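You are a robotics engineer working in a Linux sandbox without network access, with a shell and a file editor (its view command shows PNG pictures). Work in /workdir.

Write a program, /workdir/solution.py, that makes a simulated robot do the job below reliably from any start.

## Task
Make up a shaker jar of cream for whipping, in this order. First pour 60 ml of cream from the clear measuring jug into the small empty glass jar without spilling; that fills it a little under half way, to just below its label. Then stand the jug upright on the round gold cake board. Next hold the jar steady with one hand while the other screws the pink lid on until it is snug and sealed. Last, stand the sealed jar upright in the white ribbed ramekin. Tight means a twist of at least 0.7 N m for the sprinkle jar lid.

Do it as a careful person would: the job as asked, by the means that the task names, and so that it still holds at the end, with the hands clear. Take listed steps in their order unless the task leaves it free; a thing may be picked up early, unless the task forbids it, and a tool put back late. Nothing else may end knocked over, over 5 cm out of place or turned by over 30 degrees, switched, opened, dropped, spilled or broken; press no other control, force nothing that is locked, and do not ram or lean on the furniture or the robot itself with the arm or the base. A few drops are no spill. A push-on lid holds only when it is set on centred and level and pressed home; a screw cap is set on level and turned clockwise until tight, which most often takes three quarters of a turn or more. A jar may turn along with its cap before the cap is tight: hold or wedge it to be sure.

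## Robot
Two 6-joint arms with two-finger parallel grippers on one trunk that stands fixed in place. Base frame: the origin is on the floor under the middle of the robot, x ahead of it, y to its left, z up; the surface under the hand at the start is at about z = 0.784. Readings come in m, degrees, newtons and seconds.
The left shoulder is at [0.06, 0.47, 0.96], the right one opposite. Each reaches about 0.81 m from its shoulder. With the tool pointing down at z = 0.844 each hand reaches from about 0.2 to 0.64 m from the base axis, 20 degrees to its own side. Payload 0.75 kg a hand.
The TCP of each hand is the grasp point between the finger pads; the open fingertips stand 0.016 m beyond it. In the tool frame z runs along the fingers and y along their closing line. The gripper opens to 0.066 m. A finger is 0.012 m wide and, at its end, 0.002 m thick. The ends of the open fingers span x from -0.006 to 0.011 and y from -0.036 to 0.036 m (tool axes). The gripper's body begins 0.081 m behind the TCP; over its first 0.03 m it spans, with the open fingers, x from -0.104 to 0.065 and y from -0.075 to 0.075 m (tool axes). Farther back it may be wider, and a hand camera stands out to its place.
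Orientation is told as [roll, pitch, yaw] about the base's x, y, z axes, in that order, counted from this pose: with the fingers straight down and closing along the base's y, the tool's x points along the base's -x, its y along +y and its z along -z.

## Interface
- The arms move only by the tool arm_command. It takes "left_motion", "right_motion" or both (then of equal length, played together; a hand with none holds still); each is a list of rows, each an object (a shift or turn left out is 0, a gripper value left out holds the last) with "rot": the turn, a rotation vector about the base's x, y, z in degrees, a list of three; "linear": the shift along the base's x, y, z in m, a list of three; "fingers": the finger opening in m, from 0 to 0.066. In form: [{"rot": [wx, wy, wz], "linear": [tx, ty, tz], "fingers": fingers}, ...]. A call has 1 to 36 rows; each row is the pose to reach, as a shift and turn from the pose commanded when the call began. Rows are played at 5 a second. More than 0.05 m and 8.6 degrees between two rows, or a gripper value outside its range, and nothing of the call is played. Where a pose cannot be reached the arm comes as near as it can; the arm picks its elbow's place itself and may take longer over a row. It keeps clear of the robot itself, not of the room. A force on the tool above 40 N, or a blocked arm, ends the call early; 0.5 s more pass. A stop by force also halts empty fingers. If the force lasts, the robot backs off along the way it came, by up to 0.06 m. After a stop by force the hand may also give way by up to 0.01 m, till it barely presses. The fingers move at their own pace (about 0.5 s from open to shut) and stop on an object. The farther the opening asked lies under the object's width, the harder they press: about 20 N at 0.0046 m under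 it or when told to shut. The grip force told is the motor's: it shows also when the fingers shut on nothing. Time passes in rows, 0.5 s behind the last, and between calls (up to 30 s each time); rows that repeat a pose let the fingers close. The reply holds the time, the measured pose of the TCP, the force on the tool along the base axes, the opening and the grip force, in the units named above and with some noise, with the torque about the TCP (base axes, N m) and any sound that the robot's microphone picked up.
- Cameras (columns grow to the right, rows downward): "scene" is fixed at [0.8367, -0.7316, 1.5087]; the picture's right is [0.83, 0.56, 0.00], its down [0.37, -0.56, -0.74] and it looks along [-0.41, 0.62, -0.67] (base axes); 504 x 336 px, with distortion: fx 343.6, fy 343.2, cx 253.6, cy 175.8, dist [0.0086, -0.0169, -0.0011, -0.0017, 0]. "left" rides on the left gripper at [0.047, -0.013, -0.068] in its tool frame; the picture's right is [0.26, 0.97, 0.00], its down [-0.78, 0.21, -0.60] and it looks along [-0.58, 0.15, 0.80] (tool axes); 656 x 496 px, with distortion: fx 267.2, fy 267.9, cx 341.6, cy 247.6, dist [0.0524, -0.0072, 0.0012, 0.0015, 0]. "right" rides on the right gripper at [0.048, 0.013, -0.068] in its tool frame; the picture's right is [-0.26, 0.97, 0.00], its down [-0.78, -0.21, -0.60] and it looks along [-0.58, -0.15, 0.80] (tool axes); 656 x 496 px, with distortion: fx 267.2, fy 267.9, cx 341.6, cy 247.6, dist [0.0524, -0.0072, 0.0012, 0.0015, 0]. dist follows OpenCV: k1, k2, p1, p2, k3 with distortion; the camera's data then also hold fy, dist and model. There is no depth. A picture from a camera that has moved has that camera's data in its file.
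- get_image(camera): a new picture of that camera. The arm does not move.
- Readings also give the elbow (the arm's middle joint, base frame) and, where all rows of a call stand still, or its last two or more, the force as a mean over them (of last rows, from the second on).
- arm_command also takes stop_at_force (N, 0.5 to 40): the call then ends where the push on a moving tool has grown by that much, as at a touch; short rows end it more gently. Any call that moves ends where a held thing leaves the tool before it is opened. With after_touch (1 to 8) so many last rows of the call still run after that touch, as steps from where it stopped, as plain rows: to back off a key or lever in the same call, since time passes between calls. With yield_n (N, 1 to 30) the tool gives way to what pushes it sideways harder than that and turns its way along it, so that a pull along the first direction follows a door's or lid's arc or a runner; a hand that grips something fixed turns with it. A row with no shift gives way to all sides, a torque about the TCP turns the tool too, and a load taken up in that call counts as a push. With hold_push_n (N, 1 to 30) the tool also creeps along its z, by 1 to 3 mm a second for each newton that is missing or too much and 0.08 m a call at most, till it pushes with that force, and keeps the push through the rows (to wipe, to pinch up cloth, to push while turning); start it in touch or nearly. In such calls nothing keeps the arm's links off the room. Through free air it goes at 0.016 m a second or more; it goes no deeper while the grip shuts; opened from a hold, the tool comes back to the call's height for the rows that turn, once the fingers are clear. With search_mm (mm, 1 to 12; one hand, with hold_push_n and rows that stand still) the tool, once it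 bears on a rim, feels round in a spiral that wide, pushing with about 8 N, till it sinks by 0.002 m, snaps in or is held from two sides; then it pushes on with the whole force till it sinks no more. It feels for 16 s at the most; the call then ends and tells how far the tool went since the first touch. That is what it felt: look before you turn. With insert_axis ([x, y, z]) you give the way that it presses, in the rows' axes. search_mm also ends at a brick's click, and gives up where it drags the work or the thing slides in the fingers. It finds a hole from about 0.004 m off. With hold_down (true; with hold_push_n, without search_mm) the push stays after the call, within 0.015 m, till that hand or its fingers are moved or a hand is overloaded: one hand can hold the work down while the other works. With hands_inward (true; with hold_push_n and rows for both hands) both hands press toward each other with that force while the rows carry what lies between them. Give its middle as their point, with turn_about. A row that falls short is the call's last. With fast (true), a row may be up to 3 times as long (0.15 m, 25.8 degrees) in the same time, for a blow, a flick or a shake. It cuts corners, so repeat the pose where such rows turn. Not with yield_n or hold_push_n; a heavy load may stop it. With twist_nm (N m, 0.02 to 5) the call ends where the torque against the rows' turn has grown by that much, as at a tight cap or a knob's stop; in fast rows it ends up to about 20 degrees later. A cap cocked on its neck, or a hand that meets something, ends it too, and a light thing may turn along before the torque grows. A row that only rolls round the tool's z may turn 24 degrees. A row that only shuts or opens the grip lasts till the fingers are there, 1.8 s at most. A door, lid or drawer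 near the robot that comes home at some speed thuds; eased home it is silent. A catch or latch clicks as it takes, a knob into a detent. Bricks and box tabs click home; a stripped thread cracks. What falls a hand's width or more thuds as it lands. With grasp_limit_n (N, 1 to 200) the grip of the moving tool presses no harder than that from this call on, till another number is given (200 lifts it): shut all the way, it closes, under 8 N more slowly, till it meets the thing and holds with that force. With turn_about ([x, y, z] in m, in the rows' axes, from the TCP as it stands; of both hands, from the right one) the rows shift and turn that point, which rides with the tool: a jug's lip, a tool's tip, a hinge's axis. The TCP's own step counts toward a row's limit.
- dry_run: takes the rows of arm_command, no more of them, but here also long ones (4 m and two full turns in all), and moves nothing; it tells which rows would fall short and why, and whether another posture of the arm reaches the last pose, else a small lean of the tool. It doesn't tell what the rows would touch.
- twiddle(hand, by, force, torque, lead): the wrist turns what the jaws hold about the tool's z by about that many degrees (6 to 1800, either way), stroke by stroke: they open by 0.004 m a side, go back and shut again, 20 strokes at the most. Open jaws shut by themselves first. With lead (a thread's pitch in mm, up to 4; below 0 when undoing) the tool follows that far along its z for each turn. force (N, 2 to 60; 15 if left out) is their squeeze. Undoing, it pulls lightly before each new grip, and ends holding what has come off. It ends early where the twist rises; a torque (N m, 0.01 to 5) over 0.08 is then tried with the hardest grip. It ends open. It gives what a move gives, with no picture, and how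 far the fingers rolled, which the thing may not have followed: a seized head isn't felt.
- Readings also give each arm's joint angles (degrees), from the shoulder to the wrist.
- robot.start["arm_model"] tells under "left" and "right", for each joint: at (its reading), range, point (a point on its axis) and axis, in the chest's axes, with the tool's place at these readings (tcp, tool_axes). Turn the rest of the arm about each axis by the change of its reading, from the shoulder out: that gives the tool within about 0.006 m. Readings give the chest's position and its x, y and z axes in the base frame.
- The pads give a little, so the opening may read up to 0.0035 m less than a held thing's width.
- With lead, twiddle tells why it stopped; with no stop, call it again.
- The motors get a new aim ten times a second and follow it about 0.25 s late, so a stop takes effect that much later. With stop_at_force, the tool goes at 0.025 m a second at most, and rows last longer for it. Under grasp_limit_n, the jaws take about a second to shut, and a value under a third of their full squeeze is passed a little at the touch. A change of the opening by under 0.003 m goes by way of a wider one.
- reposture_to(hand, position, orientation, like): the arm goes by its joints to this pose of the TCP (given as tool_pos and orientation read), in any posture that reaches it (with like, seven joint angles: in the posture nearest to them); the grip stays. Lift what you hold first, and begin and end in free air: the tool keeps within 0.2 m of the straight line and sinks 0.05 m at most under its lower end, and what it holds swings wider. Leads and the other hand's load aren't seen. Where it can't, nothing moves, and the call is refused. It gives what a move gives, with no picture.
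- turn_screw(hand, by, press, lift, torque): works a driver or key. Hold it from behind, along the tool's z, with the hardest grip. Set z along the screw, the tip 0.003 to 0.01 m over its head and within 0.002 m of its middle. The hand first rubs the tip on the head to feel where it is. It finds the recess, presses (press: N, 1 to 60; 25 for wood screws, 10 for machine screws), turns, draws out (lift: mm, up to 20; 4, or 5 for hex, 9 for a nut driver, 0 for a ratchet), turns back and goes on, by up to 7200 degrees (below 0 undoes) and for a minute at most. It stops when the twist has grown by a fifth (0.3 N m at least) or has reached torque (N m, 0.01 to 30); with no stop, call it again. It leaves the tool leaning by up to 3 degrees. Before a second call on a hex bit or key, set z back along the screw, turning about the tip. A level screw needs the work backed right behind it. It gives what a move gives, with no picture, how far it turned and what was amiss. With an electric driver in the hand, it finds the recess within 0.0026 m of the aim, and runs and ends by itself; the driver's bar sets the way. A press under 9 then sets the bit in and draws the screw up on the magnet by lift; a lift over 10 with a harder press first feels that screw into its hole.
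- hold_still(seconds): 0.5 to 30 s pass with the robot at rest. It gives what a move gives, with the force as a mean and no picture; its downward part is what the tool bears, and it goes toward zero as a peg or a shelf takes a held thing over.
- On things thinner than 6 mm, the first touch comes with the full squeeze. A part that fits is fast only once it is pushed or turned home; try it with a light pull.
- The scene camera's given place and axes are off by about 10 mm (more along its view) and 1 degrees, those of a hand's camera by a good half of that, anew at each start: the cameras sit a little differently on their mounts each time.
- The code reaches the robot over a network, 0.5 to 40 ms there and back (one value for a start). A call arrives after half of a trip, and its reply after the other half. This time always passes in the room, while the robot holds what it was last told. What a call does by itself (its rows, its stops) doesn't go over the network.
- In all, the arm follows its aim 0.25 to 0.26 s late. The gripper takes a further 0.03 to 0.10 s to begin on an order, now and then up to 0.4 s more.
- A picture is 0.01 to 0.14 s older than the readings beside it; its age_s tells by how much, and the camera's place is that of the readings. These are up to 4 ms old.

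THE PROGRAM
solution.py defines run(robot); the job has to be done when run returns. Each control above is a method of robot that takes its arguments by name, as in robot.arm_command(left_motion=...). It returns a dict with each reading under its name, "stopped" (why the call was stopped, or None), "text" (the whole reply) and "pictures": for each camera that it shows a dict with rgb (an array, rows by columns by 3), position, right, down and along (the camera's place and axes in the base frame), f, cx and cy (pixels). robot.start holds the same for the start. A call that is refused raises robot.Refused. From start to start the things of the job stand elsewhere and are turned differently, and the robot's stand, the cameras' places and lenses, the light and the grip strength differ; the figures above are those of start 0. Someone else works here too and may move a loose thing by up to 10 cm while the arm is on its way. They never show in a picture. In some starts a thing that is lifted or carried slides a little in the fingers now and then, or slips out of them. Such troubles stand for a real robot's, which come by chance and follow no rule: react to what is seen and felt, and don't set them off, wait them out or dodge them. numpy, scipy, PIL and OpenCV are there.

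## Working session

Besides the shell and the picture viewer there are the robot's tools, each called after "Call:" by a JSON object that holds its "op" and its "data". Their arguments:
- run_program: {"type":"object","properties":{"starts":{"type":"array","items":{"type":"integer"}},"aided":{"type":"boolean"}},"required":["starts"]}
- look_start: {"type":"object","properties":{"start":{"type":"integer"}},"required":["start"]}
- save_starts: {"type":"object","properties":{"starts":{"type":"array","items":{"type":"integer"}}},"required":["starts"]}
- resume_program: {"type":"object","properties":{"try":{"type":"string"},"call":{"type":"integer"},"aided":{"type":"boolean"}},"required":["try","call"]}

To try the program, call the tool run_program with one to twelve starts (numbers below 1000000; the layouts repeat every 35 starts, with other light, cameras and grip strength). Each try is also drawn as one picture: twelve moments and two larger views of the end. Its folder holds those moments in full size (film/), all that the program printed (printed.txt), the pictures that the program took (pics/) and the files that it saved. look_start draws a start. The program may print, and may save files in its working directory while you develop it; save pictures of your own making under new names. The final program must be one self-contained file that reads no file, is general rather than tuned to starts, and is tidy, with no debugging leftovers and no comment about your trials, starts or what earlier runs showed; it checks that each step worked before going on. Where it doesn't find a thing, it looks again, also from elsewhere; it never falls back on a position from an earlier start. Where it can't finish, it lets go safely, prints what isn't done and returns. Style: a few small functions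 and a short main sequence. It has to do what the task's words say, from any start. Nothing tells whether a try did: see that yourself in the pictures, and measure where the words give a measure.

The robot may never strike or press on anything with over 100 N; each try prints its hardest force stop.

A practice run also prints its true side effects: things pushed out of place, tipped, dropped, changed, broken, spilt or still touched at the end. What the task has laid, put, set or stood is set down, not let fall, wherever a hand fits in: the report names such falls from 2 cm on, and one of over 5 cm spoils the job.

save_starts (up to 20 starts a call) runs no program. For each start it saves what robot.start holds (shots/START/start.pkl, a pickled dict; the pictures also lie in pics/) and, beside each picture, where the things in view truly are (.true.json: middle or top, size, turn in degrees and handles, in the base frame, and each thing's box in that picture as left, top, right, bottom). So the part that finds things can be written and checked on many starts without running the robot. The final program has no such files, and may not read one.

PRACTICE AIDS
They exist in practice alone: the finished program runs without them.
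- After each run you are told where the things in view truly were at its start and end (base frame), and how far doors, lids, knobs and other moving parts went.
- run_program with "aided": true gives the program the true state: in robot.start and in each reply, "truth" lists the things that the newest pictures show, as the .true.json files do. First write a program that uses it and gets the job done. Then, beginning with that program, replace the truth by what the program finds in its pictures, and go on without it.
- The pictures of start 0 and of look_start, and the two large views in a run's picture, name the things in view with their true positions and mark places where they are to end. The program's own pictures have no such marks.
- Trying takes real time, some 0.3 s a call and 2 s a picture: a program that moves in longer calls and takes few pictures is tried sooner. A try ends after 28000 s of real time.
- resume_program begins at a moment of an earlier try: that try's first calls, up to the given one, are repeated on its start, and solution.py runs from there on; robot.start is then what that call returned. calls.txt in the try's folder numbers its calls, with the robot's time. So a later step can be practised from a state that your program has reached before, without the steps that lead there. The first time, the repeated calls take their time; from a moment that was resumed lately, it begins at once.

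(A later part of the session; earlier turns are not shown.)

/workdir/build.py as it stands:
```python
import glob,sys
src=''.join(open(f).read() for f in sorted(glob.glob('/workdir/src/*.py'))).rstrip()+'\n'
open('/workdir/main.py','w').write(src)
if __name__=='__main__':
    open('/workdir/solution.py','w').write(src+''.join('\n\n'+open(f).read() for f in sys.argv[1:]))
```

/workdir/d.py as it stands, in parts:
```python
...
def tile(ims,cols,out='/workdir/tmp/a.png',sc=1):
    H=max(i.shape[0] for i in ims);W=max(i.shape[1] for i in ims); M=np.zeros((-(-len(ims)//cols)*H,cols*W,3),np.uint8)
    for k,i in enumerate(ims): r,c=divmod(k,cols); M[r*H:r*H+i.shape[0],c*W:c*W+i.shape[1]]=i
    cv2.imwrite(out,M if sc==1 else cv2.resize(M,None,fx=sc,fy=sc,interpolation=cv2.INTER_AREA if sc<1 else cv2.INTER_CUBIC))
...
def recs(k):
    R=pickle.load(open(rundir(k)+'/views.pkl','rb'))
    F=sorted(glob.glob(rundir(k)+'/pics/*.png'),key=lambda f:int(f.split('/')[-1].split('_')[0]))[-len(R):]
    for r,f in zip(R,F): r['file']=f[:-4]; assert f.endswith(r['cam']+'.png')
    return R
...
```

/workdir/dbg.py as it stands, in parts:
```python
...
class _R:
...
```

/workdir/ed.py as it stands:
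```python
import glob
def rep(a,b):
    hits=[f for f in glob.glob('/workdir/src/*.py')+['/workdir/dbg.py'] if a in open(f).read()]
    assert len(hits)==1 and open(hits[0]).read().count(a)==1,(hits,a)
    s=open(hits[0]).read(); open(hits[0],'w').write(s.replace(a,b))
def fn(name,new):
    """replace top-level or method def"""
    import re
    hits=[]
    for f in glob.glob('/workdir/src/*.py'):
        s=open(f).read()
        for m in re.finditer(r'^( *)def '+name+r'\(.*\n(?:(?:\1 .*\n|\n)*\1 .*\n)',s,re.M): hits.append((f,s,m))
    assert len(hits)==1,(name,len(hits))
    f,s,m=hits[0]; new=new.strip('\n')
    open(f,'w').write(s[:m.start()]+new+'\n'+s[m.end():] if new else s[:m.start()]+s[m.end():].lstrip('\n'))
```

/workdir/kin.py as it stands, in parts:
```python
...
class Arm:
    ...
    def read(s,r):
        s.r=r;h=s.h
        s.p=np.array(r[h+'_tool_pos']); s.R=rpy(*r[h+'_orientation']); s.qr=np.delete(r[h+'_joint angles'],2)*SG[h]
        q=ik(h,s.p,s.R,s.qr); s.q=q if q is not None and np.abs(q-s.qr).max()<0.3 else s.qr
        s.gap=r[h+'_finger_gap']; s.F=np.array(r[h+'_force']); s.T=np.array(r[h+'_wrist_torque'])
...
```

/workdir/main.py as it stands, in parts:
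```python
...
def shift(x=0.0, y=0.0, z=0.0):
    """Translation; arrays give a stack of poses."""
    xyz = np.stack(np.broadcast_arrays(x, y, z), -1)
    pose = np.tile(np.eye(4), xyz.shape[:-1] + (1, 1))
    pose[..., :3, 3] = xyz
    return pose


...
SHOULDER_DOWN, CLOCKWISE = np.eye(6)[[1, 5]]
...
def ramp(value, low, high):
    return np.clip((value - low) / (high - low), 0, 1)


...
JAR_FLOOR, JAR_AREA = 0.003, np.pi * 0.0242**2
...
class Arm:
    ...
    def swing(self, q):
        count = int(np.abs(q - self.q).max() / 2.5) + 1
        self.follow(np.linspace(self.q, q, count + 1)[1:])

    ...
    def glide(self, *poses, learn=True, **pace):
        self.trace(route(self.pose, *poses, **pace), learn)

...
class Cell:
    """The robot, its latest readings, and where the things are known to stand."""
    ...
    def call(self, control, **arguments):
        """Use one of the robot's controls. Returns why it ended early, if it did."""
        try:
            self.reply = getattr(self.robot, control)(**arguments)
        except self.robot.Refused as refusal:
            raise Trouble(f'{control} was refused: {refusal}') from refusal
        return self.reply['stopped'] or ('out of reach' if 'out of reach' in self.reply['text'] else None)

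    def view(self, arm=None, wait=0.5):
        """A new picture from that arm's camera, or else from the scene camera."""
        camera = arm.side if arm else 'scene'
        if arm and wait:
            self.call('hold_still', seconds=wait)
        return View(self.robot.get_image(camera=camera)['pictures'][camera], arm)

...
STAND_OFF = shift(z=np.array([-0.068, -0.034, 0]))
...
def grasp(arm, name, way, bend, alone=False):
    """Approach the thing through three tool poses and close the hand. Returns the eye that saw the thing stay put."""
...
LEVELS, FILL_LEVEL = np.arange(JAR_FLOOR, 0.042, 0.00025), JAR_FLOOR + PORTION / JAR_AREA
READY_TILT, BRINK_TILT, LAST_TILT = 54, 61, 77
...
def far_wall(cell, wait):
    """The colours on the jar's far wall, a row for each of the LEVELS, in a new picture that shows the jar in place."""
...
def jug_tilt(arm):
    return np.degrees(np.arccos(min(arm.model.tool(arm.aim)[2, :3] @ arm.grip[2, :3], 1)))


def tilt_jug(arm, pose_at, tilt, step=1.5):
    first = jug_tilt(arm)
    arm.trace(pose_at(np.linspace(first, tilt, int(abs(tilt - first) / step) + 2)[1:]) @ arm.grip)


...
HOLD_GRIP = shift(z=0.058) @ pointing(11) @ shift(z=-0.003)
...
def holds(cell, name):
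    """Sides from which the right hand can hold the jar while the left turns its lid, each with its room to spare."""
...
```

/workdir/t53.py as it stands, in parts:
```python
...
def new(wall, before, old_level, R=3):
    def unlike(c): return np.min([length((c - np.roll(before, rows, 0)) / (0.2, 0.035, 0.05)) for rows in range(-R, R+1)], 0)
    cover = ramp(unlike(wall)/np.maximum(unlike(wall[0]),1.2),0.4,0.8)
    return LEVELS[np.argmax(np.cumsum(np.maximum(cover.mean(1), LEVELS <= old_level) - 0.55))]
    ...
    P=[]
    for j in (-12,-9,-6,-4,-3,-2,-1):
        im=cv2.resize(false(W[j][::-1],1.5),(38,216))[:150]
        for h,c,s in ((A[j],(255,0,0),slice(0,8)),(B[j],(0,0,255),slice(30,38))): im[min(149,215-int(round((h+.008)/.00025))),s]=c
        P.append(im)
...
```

```bash
cd /workdir && cat > t56.py <<'E'
from d import *
for k in ('030_start18','031_start39','031_start10','032_start26','032_start21'):
    R=[r for r in recs(k) if 'far_wall' in r['tag']]
    print(k,np.array([r['pose'][2,3]*1000-784 for r in R]).round(1)); print('   ',np.array([r['clock']-R[0]['clock'] for r in R]).round(0))
E
python t56.py
```

```text
030_start18 [39.2 39.8 40.2 40.3 40.6 40.8 41.3 41.5 41.6 41.8 41.7 41.9 42.  42.1 42.1 42.4 42.4 42.5 42.6 42.7 42.8 42.9 43. ]
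    [ 0.  2.  4.  6.  7.  8. 10. 11. 13. 14. 15. 17. 18. 20. 21. 22. 24. 25. 27. 28. 29. 31. 36.]
031_start39 [37.6 37.9 38.3 38.3 38.5 38.7 38.8 39.  39.1 39.2 39.3 39.5 39.6 39.6 39.7 39.8 40.  40.1 40.1 40.2 40.2 40.2 40.2 40.3 40.3 40.6]
    [ 0.  2.  4.  6.  7.  9. 10. 12. 13. 14. 16. 17. 18. 20. 21. 23. 24. 25. 27. 28. 30. 31. 32. 34. 35. 41.]
031_start10 [33.6 33.8 34.4 34.6 34.8 34.9 35.1 35.2 35.4 35.8 36.  36.1 36.3 36.4 36.5 36.7 36.8 36.9 37.  37.1 37.3 37.4 37.6 37.7 37.9 38.4]
    [ 0.  2.  4.  6.  7.  9. 10. 12. 13. 15. 16. 18. 19. 21. 22. 24. 25. 27. 28. 30. 31. 32. 34. 36. 37. 42.]
032_start26 [44.2 44.4 44.6 44.7 44.8 44.9 45.  45.1 45.2 45.2 45.3 45.4 45.5 45.5 45.6 45.7 45.7 45.8 45.8 45.9 45.9 46.  46.  46.1 46.1 46.1 46.2 46.3]
    [ 0.  2.  4.  6.  7.  9. 10. 12. 13. 15. 16. 18. 19. 21. 22. 24. 25. 26. 28. 29. 31. 32. 34. 35. 37. 38. 40. 45.]
032_start21 [48.4 48.3 48.2 48.2 48.3 48.4 48.5 48.6 48.7 48.8 48.9 49.  49.3 49.3 49.4 49.4 49.5 49.5 49.6 49.6 49.7 49.7 49.8]
    [ 0.  2.  4.  6.  7.  9. 10. 11. 13. 14. 16. 17. 18. 20. 21. 22. 24. 25. 26. 28. 30. 31. 36.]
```

```bash
cd /workdir && python - <<'E'
import re
s=open('t53.py').read()
a=s.index('def new'); b=s.index('ims=[]')
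s=s[:a]+'''def new(wall, before, old_level):
    changed = ramp(np.abs((wall - before) / (0.2, 0.035, 0.05)).max(2), 0.4, 1)
    light, red, yellow = np.moveaxis(wall - wall[0], -1, 0)
    alike = np.minimum(ramp(light / wall[0, :, 0], -0.35, -0.15), ramp(np.maximum(np.abs(red), yellow / 2), 0.04, 0.02))
    return LEVELS[np.argmax(np.cumsum(np.maximum(np.minimum(changed, alike).mean(1), LEVELS <= old_level) - 0.55))]
'''+s[b:]
open('t53.py','w').write(s)
E
python t53.py
```

```text
026_start0 [ 3.   3.   4.8  8.  10.3 14.  17.3 21.  23.8 26.8 29.5 31.5 34.8 35.8] old 35.0
026_start11 [ 3.   5.3  9.  13.  16.5 20.  22.5 25.3 27.5 31.  31.8 33.8 34.3 34.5] old 34.8
026_start22 [ 3.   3.   5.   7.8 11.8 15.5 17.  19.8 25.8 27.5 29.8 31.8 33.  33.5] old 35.0
026_start8 [ 3.   3.   5.3  8.3 12.  15.3 19.  21.5 23.5 26.  29.  33.  34.3 34.8] old 34.5
030_start13 [ 4.   6.   9.3 13.5 17.  19.3 23.  26.3 28.8 30.5 32.8 33.3 35.5 36. ] old 35.5
030_start18 [ 3.   3.   3.5  6.3  9.3 13.3 17.3 20.8 23.3 25.3 30.  32.5 33.3 34. ] old 35.0
030_start19 [ 3.   3.   3.   6.8  9.3 12.3 16.3 21.8 24.8 21.8 26.3 31.5 31.  34.3] old 35.5
030_start25 [ 3.   3.   3.   3.   7.8 10.3 14.  19.3 21.  24.5 26.8 28.3 30.5 31.8] old 35.3
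030_start30 [ 3.   3.   4.   7.3 10.5 13.5 17.3 20.  24.3 26.3 28.5 31.8 34.5 35.5] old 35.3
030_start4 [ 3.   3.   3.3  4.8  6.3 10.5 12.5 16.3 20.8 24.3 26.5 29.5 33.5 33.3] old 33.0
030_start7 [ 3.   3.   3.8  6.3 10.8 13.8 18.3 21.3 25.3 27.5 30.  32.5 33.5 34. ] old 34.5
031_start10 [ 3.   4.8  6.5 10.3 14.  18.5 21.3 24.5 28.5 29.8 32.3 33.3 35.  35.3] old 35.3
031_start12 [ 3.   3.   4.8  8.  11.  14.8 17.5 21.  23.5 27.3 28.5 32.  32.5 33.5] old 34.5
031_start14 [ 3.   3.   5.   8.3 12.  15.  18.8 22.3 25.  28.5 31.3 32.8 34.  35. ] old 35.0
031_start15 [ 3.   4.5  8.5 12.5 16.8 18.8 22.  25.3 27.8 29.8 31.  32.  34.5 36.3] old 34.8
031_start39 [ 3.   3.   5.   6.8  9.8 13.3 17.  20.3 23.8 26.  29.  32.3 34.3 34.5] old 34.8
031_start5 [ 3.   3.   4.8  8.3 10.8 13.8 19.  23.  25.  28.  30.3 32.8 34.  34. ] old 34.3
031_start53 [ 3.   3.   4.8  7.8 11.8 13.  16.  19.8 23.5 24.8 28.  31.  33.8 34.5] old 38.8
031_start9 [ 4.5  8.5 11.5 13.8 16.5 21.3 24.8 27.  29.5 30.3 32.8 33.  35.8 35.8] old 34.8
032_start17 [ 3.   4.3  6.8 10.  13.8 16.5 19.5 22.8 24.5 27.3 30.3 32.3 32.5 32.5] old 34.0
032_start20 [ 3.   4.3  7.5  9.   9.3 13.5 17.3 24.8 27.  28.5 29.3 30.  32.  32. ] old 33.3
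032_start21 [ 3.   3.   3.   5.8  7.8  7.3 13.8 18.5 20.5 24.5 26.3 29.  30.  30.3] old 35.8
032_start23 [ 3.   4.5  8.3 11.8 15.  17.5 21.  23.5 26.  29.  30.5 32.5 35.  35.5] old 36.8
032_start24 [ 3.   3.   3.8  7.  10.  14.  17.3 20.5 24.3 27.3 30.  32.5 35.  35. ] old 35.0
032_start26 [ 4.8  5.   8.3 12.5 15.5 18.5 20.8 23.8 26.5 29.5 31.3 33.5 33.8 34. ] old 34.3
032_start28 [ 3.   3.   4.8  6.8  9.3  7.8 12.  15.8 20.3 23.3 25.  30.8 30.3 32.8] old 33.8
032_start53 [ 8.3 12.5 16.3 19.5 20.5 23.3 24.8 28.  30.5 32.3 33.  33.5 33.8 34.5] old 34.8
```

View /workdir/tmp/a.png

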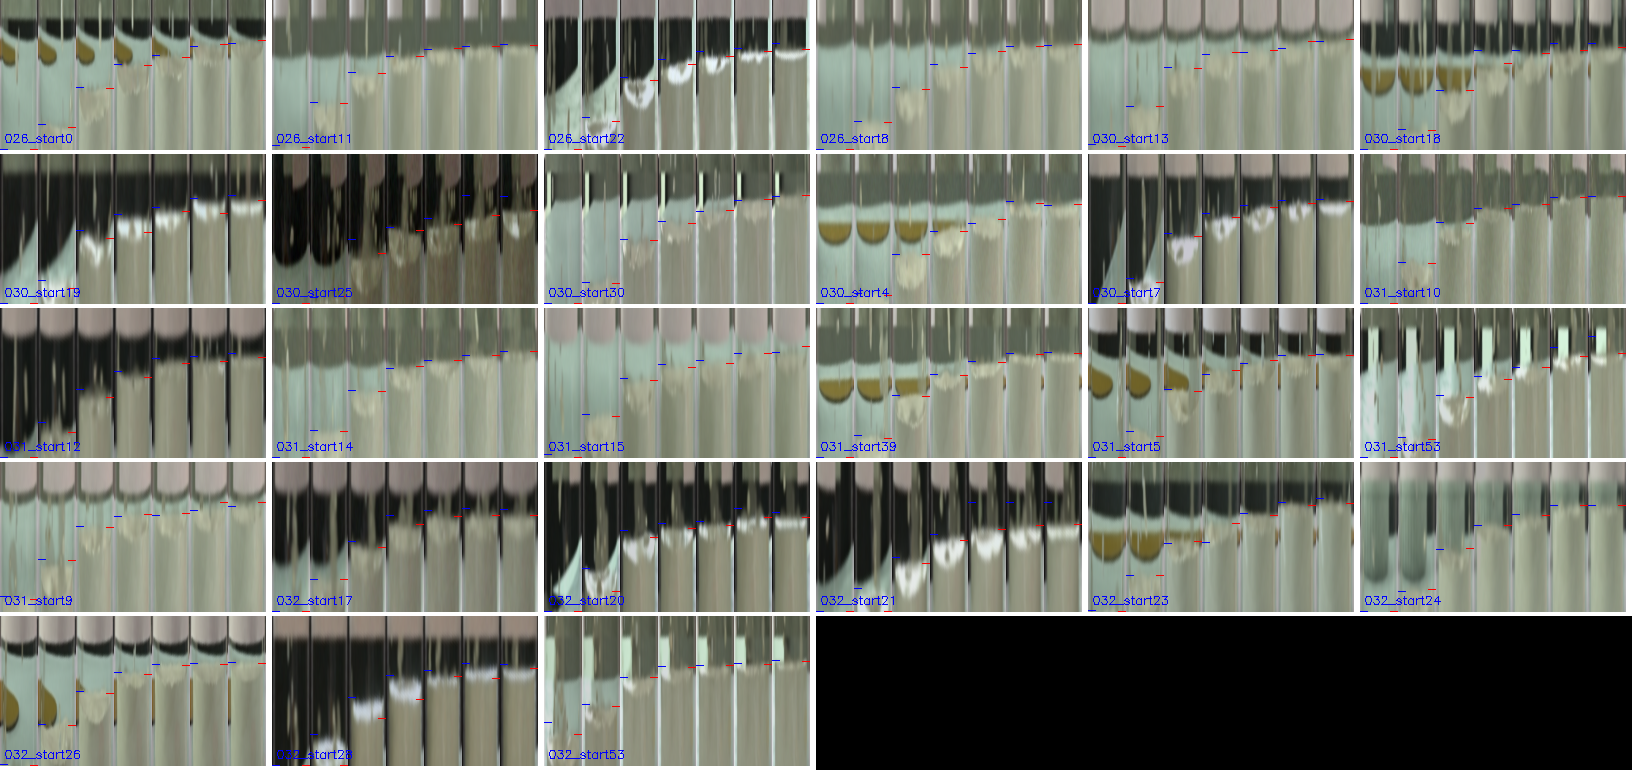

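```bash
cd /workdir && python - <<'E'
import re
s=open('t53.py').read()
a=s.index('def new'); b=s.index('ims=[]')
s=s[:a]+'''def new(wall, before, old_level):
    changed = ramp(np.abs((wall - before) / (0.2, 0.035, 0.05)).max(2), 0.4, 1)
    light, hue = wall[..., 0] / wall[0, :, 0], np.abs((wall - wall[0])[..., 1:] / (0.04, 0.08)).max(2)
    alike = np.maximum(ramp(light, 0.65, 0.85) * ramp(hue, 1, 0.5), ramp(light, 1.25, 1.4))
    return LEVELS[np.argmax(np.cumsum(np.maximum((changed * alike).mean(1), LEVELS <= old_level) - 0.6))]
'''+s[b:]
s=s.replace("for j in (-12,-9,-6,-4,-3,-2,-1):","for j in (-3,-2,-1):").replace("(38,216))[:150]","(88,432))[:150]").replace("215-int(round((h+.008)/.00025))","431-int(round((h+.008)/.000125))").replace("slice(30,38)","slice(66,88)")
open('t53.py','w').write(s)
E
python t53.py
```

```text
026_start0 [ 3.   3.   4.8  8.  10.3 14.  17.3 21.  23.8 26.5 29.5 31.5 34.3 35.8] old 35.0
026_start11 [ 3.   5.   9.  12.8 16.3 19.8 22.3 25.  27.3 31.  31.5 33.5 34.3 34.5] old 34.8
026_start22 [ 3.   3.   5.   8.  11.8 16.3 18.3 21.  26.  27.3 29.8 31.8 32.8 33.5] old 35.0
026_start8 [ 3.   3.   5.3  8.3 12.  15.  19.  21.5 23.5 26.  29.  32.8 34.3 34.5] old 34.5
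030_start13 [ 4.   6.   9.  13.5 17.  19.  22.8 26.  28.8 30.5 32.5 33.  35.3 35.8] old 35.5
030_start18 [ 3.   3.   3.3  6.3  9.  13.3 17.  20.  23.3 25.3 30.3 32.5 33.  34. ] old 35.0
030_start19 [ 3.   3.   3.   6.8  9.5 14.  18.  21.5 24.5 26.8 29.3 31.5 33.5 34.3] old 35.5
030_start25 [ 3.   3.   3.   3.   7.5 10.  14.  19.3 20.8 24.5 26.  28.  30.3 31.8] old 35.3
030_start30 [ 3.   3.   4.   7.  10.5 13.3 17.3 20.  24.  26.  28.5 31.5 34.3 35.5] old 35.3
030_start4 [ 3.   3.   3.   4.5  6.3 10.5 12.3 16.3 20.5 24.  26.3 29.5 32.3 33. ] old 33.0
030_start7 [ 3.   3.   3.5  6.3 10.8 13.8 17.8 21.  24.  26.5 29.  31.5 32.5 33.8] old 34.5
031_start10 [ 3.   4.5  6.5 10.3 14.  18.3 21.3 24.3 28.5 29.5 32.  33.  35.  35. ] old 35.3
031_start12 [ 3.   3.   4.5  7.8 11.  14.8 17.5 20.8 23.5 27.3 28.5 31.8 32.3 33.5] old 34.5
031_start14 [ 3.   3.   5.   8.3 12.  15.  18.5 22.3 24.8 28.5 31.3 32.5 34.  34.8] old 35.0
031_start15 [ 3.   4.5  8.5 12.5 16.8 18.8 22.  25.3 27.8 29.5 31.  32.  34.5 35.5] old 34.8
031_start39 [ 3.   3.   4.8  6.8  9.8 13.3 17.  20.3 23.8 25.8 28.8 32.  34.  34.5] old 34.8
031_start5 [ 3.   3.   4.5  8.3 10.5 13.5 19.  23.  25.  27.8 30.3 32.5 34.  34. ] old 34.3
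031_start53 [ 3.   3.   4.8  7.8 11.8 13.5 16.3 19.8 23.5 25.3 28.5 30.8 33.5 34.3] old 38.8
031_start9 [ 4.3  8.5 11.5 13.8 16.3 21.  24.5 26.8 29.5 30.3 32.8 32.8 34.8 35.8] old 34.8
032_start17 [ 3.   4.   6.5 10.  13.5 16.3 19.5 22.8 24.5 27.3 30.3 32.  32.5 32.5] old 34.0
032_start20 [ 3.   4.3  7.5  9.  13.3 18.  22.  24.5 26.8 28.5 29.  30.  31.5 32. ] old 33.3
032_start21 [ 3.   3.   3.   5.8  7.8  8.  14.5 18.5 20.5 24.5 26.  29.  29.8 30.3] old 35.8
032_start23 [ 3.   4.3  8.  11.5 15.  17.5 21.  23.5 25.8 29.  30.  32.5 35.  35.5] old 36.8
032_start24 [ 3.   3.   3.5  7.  10.  13.8 17.3 20.5 24.  27.  30.  32.5 34.8 35. ] old 35.0
032_start26 [ 4.5  5.   8.3 12.5 15.5 18.5 20.8 23.8 26.8 29.5 31.5 33.5 33.8 34. ] old 34.3
032_start28 [ 3.   3.   4.8  6.5 11.  14.  16.8 19.  23.5 25.8 27.8 29.5 31.5 31.3] old 33.8
032_start53 [ 8.3 12.5 16.3 19.5 20.5 23.3 24.8 28.  30.5 32.3 33.  33.3 33.8 34.5] old 34.8
```

View /workdir/tmp/a.png

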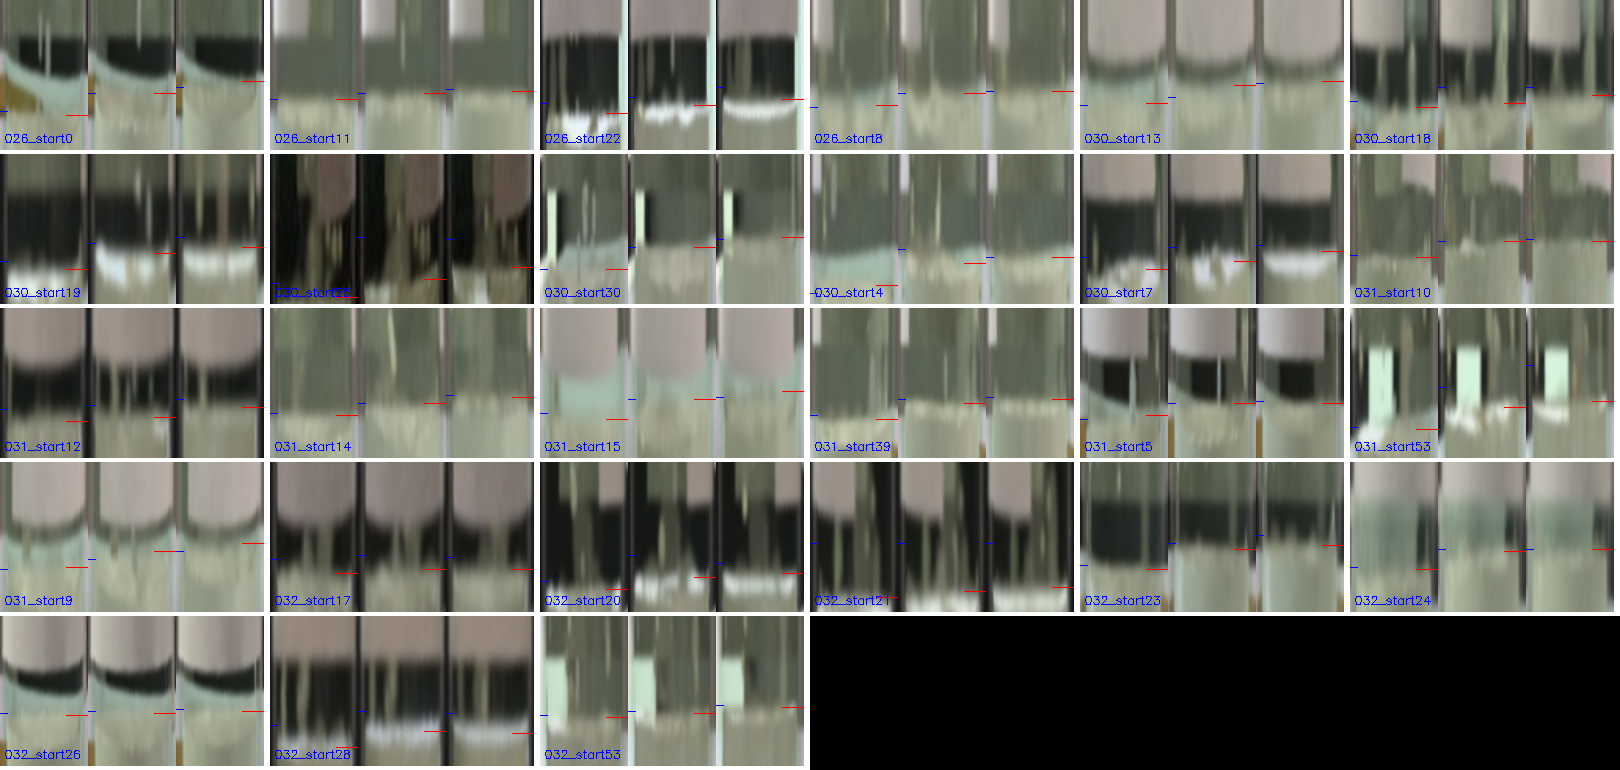

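```bash
cd /workdir && python - <<'E'
import re
s=open('t53.py').read()
a=s.index('def new'); b=s.index('ims=[]')
s=s[:a]+'''def new(wall, before, old_level):
    changed = ramp(np.abs((wall - before) / (0.2, 0.035, 0.05)).max(2), 0.4, 1)
    light, (_, red, yellow) = wall[..., 0] / (wall[0, :, 0] + 1e-6), cv2.split(wall - wall[0])
    alike = np.maximum(ramp(light, 0.65, 0.85) * ramp(np.maximum(np.abs(red), yellow / 2), 0.04, 0.02), ramp(light, 1.2, 1.35))
    return LEVELS[np.argmax(np.cumsum(np.maximum((changed * alike).mean(1), LEVELS <= old_level) - 0.6))]
'''+s[b:]
open('t53.py','w').write(s)
E
python t53.py
```

```text
026_start0 [ 3.   3.   4.8  8.  10.3 14.  17.3 21.  23.8 26.5 29.5 31.5 34.3 35.8] old 35.0
026_start11 [ 3.   5.   9.  12.8 16.3 19.8 22.3 25.  27.3 31.  31.5 33.5 34.3 34.5] old 34.8
026_start22 [ 3.   3.   5.   8.  11.8 16.3 18.3 21.  26.  27.5 29.8 31.8 33.  33.5] old 35.0
026_start8 [ 3.   3.   5.3  8.3 12.  15.  19.  21.5 23.5 26.  29.  32.8 34.3 34.5] old 34.5
030_start13 [ 4.   6.   9.  13.5 17.  19.  22.8 26.  28.8 30.5 32.5 33.  35.3 35.8] old 35.5
030_start18 [ 3.   3.   3.3  6.3  9.  13.3 17.  20.5 23.3 25.3 30.5 32.5 33.  34. ] old 35.0
030_start19 [ 3.   3.   3.   6.8 10.  14.3 18.5 21.8 24.8 27.8 29.8 31.5 33.5 34.3] old 35.5
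030_start25 [ 3.   3.   3.   3.   7.5 10.  14.  19.3 20.8 24.5 26.  28.  30.3 31.8] old 35.3
030_start30 [ 3.   3.   4.   7.  10.5 13.3 17.3 20.  24.  26.  28.5 31.5 34.3 35.5] old 35.3
030_start4 [ 3.   3.   3.   4.5  6.3 10.5 12.3 16.3 20.5 24.  26.3 29.5 32.3 33. ] old 33.0
030_start7 [ 3.   3.   3.5  6.3 10.8 14.  18.3 21.  25.3 27.5 30.  32.3 33.5 34. ] old 34.5
031_start10 [ 3.   4.5  6.5 10.3 14.  18.5 21.3 24.3 28.5 29.5 32.  33.  35.  35. ] old 35.3
031_start12 [ 3.   3.   4.5  7.8 11.  14.8 17.5 20.8 23.5 27.3 28.5 31.8 32.3 33.5] old 34.5
031_start14 [ 3.   3.   5.   8.3 12.  15.  18.5 22.3 24.8 28.5 31.3 32.5 34.  34.8] old 35.0
031_start15 [ 3.   4.5  8.5 12.5 16.8 18.8 22.  25.3 27.8 29.5 31.  32.3 34.5 35.5] old 34.8
031_start39 [ 3.   3.   4.8  6.8  9.8 13.3 17.  20.3 23.8 25.8 28.8 32.  34.  34.5] old 34.8
031_start5 [ 3.   3.   4.5  8.3 10.5 13.5 19.  23.  25.  27.8 30.3 32.5 34.  34. ] old 34.3
031_start53 [ 3.   3.   4.8  7.8 11.8 13.5 16.3 19.8 23.5 25.3 28.5 31.  33.5 34.3] old 38.8
031_start9 [ 4.3  8.5 11.5 13.8 16.3 21.  24.5 26.8 29.5 30.3 32.8 32.8 34.8 35.8] old 34.8
032_start17 [ 3.   4.   6.5 10.  13.5 16.5 19.5 22.8 24.5 27.3 30.3 32.  32.5 32.5] old 34.0
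032_start20 [ 3.   4.5  7.5  9.3 14.3 18.5 22.  24.8 26.8 28.5 29.3 30.  32.  32. ] old 33.3
032_start21 [ 3.   3.   3.   6.   7.8  9.  15.  18.8 20.5 24.5 26.3 29.  29.8 30.3] old 35.8
032_start23 [ 3.   4.3  8.  11.5 15.  17.5 21.  23.5 25.8 29.  30.  32.5 35.  35.5] old 36.8
032_start24 [ 3.   3.   3.5  7.  10.  13.8 17.3 20.5 24.  27.  30.  32.5 34.8 35. ] old 35.0
032_start26 [ 4.5  5.   8.3 12.5 15.8 18.5 20.8 23.8 27.  29.5 31.5 33.5 34.  34.3] old 34.3
032_start28 [ 3.   3.   4.8  6.8 11.3 14.3 17.  20.3 23.5 25.8 29.5 30.8 31.8 32.8] old 33.8
032_start53 [ 8.3 12.5 16.5 19.5 20.5 23.3 24.8 28.  30.5 32.3 33.  33.3 33.8 34.5] old 34.8
```

```bash
cd /workdir && cat > e1.py <<'E'
from ed import *
fn('cream_level','''
def cream_level(wall, before, was_empty):
    """The height up to which the wall looks like the cream at its foot, or has come to shine like its surface.

    The streaks above the cream are too faint and too narrow to count.
    """
    changed = ramp(np.abs((wall - before) / (0.2, 0.035, 0.05)).max(2), 0.4, 1)
    light, (_, red, yellow) = wall[..., 0] / (wall[0, :, 0] + 1e-6), cv2.split(wall - wall[0])
    alike = ramp(light, 0.65, 0.85) * ramp(np.maximum(np.abs(red), yellow / 2), 0.04, 0.02)
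    covered = np.maximum(alike * changed if was_empty else alike, ramp(light, 1.2, 1.35) * changed)
    return LEVELS[np.argmax(np.cumsum(covered.mean(1) - 0.6))]
''')
fn('fill','''
def fill(cell, pose_at):
    """Tilt the jug on, the slower the fuller the jar, and tilt it back in time. Near the end each gush is waited for."""
    arm, rise, before = cell.right, 0, far_wall(cell, 0.5)
    level_on = partial(cream_level, before=before, was_empty=cell.level < JAR_FLOOR + 0.002)
    cell.level = level_on(before)
    try:
        while cell.level < FILL_LEVEL - 0.0014 and (tilt := jug_tilt(arm)) < LAST_TILT - 5:
            step = 3.5 if tilt < BRINK_TILT - 1 else 0.5 if cell.level < 0.012 else 0.35 if cell.level < 0.027 else 0.15
            gushing = rise > 0.0008 and cell.level + 3 * rise > FILL_LEVEL
            if not gushing:
                tilt_jug(arm, pose_at, tilt + step, step=0.8)
            rise = level_on(far_wall(cell, wait=float(gushing))) - cell.level
            cell.level += rise
    finally:
        tilt_jug(arm, pose_at, min(jug_tilt(arm), BRINK_TILT), step=4)
        cell.call('hold_still', seconds=2)
    cell.level = level_on(far_wall(cell, 0.5))
''')
E
python e1.py; ls runs/032_start24/*.pkl runs/032_start21/*.pkl; grep -n "LEVEL\|cream_level" sim.py fake.py | head; cat tmp/resume.txt; head -c 600 runs/032_start24/calls.txt
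```

```text
runs/032_start21/follow.pkl
runs/032_start21/state_0_look_around.pkl
runs/032_start21/state_111_look_around.pkl
runs/032_start21/state_175_look_around.pkl
runs/032_start21/state_298_park_jug.pkl
runs/032_start21/state_315_look_around.pkl
runs/032_start21/state_335_screw_lid.pkl
runs/032_start21/state_514_look_around.pkl
runs/032_start21/state_534_seat_jar.pkl
runs/032_start21/state_578_look_around.pkl
runs/032_start21/state_71_pour_cream.pkl
runs/032_start21/views.pkl
runs/032_start24/follow.pkl
runs/032_start24/state_0_look_around.pkl
runs/032_start24/state_113_look_around.pkl
runs/032_start24/state_176_look_around.pkl
runs/032_start24/state_242_look_around.pkl
runs/032_start24/state_370_park_jug.pkl
runs/032_start24/state_386_look_around.pkl
runs/032_start24/state_406_screw_lid.pkl
runs/032_start24/state_525_look_around.pkl
runs/032_start24/state_545_seat_jar.pkl
runs/032_start24/state_590_look_around.pkl
runs/032_start24/state_71_pour_cream.pkl
runs/032_start24/views.pkl
sim.py:79:    G.update(View=V,search=search,fit_outline=fit_outline,calibrate=lambda *a:{'a':0},scale_match=lambda v,p:0,handle_match=lambda v,p:p[:,:2,0]@T['jug'][:2,0],cream_level=lambda *a:S['level'],
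1 0.0 s get_image
2 2.1 s reposture_to
3 4.0 s reposture_to
4 5.6 s reposture_to
5 6.7 s hold_still
6 6.7 s get_image
7 8.4 s reposture_to
8 9.4 s hold_still
9 9.4 s get_image
10 11.1 s reposture_to
11 12.2 s hold_still
12 12.2 s get_image
13 13.9 s reposture_to
14 14.9 s hold_still
15 15.0 s get_image
16 16.7 s reposture_to
17 17.7 s hold_still
18 17.8 s get_image
19 19.5 s reposture_to
20 20.6 s hold_still
21 20.6 s get_image
22 22.7 s reposture_to
23 23.8 s hold_still
24 23.8 s get_image
25 27.5 s reposture_to
26 28.6 s hold_still
27 28.6 s get_image
28 30.1 s reposture_to
29 31.1 s hold_stcat: tmp/resume.txt: No such file or directory
```

```bash
cd /workdir && cat > exp.py <<'E'
def _dump(cell):
    arm = cell.right
    side, _ = holds(cell, 'jar')[0]
    grasp(arm, 'jar', side @ HOLD_GRIP @ STAND_OFF, -1)
    arm.load, arm.grip = 'jar', HOLD_GRIP
    arm.glide(shift(z=0.085) @ arm.pose, step=0.006)
    q = arm.q; way = -1 if q[5] > 0 else 1
    arm.swing(q + way * 150 * CLOCKWISE)
    cell.call('hold_still', seconds=20)
    cell.view(cell.left); cell.view()
    arm.swing(q)
    raise SystemExit
def run(robot):
    cell = Cell(_R(robot))
    try: _dump(cell)
    except SystemExit: pass
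E
echo /workdir/runs/032_start21/state_335_screw_lid.pkl > tmp/resume.txt; python build.py dbg.py exp.py
```

```text
(no output)
```

Call:
{"op": "resume_program", "data": {"try": "032_start21", "call": 335, "aided": true}}

```text
start 21: the program ran to its end; ended at 509 s after 34 calls; force stops 0; side effects: spilled 48 ml or g; bead jar is still touched; something was spilt; picture: runs/033_start21/film.png
truly, at the start (base frame, m): measuring jug middle [0.413, -0.315, 0.856], turned -67.0 degrees; sprinkle jar middle [0.517, -0.084, 0.83], turned -151.0 degrees; cake board middle [0.668, -0.322, 0.785], turned -67.0 degrees; ramekin middle [0.56, 0.046, 0.807], turned -24.0 degrees; sprinkle jar lid middle [0.4, 0.015, 0.791], turned -90.0 degrees; bundled apron middle [0.368, 0.402, 0.844], turned -82.0 degrees
truly, at the end (base frame, m): measuring jug middle [0.671, -0.335, 0.859], turned -75.0 degrees; sprinkle jar middle [0.304, -0.014, 0.915], turned -119.0 degrees; cake board middle [0.668, -0.322, 0.785], turned -67.0 degrees; ramekin middle [0.56, 0.046, 0.807], turned -24.0 degrees; sprinkle jar lid middle [0.4, 0.015, 0.791], turned -90.0 degrees; bundled apron middle [0.368, 0.402, 0.844], turned -82.0 degrees; bundled apron middle [0.37, 0.415, 0.806], turned -90.0 degrees; candle cup middle [0.68, -0.085, 0.806], turned -90.0 degrees
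```

```bash
cd /workdir && ls runs/033_start21/pics | tail -5; echo /workdir/runs/032_start24/state_406_screw_lid.pkl > tmp/resume.txt; sed -i 's/    arm.swing(q)$/    arm.swing(q); cell.call("hold_still", seconds=20); cell.view(arm)/; s/way \* 150/way * 170/' exp.py; python build.py dbg.py exp.py
```

```text
401_left.png
411_left.json
411_left.png
412_scene.json
412_scene.png
```

Call:
{"op": "resume_program", "data": {"try": "032_start24", "call": 406, "aided": true}}

```text
start 24: the program ran to its end; ended at 644 s after 38 calls; force stops 0; side effects: spilled 56 ml or g; bead jar is still touched; something was spilt; picture: runs/034_start24/film.png
truly, at the start (base frame, m): measuring jug middle [0.421, -0.248, 0.856], turned 10.0 degrees; sprinkle jar middle [0.612, 0.057, 0.83], turned -158.0 degrees; cake board middle [0.713, -0.28, 0.785], turned 54.0 degrees; ramekin middle [0.616, -0.05, 0.807], turned -102.0 degrees; sprinkle jar lid middle [0.539, 0.1, 0.791], turned -90.0 degrees; bundled apron middle [0.368, 0.402, 0.844], turned -82.0 degrees; bundled apron middle [0.37, 0.415, 0.806], turned -90.0 degrees
truly, at the end (base frame, m): measuring jug middle [0.713, -0.294, 0.859], turned -89.0 degrees; sprinkle jar middle [0.426, 0.047, 0.918], turned -147.0 degrees; cake board middle [0.713, -0.28, 0.785], turned 54.0 degrees; ramekin middle [0.616, -0.05, 0.807], turned -102.0 degrees; sprinkle jar lid middle [0.514, 0.14, 0.791], turned -81.0 degrees; bundled apron middle [0.368, 0.402, 0.844], turned -82.0 degrees; bundled apron middle [0.37, 0.415, 0.806], turned -90.0 degrees; candle cup middle [0.819, 0.0, 0.806], turned -90.0 degrees
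```

```bash
cd /workdir && python - <<'E'
from d import *
F=sorted(glob.glob('runs/034_start24/pics/*.png'),key=lambda f:int(f.split('/')[-1].split('_')[0]))[-3:]
print(F); tile([cv2.imread(f) for f in F[1:]],2)
E
```

```text
['runs/034_start24/pics/488_left.png', 'runs/034_start24/pics/489_scene.png', 'runs/034_start24/pics/495_right.png']
```

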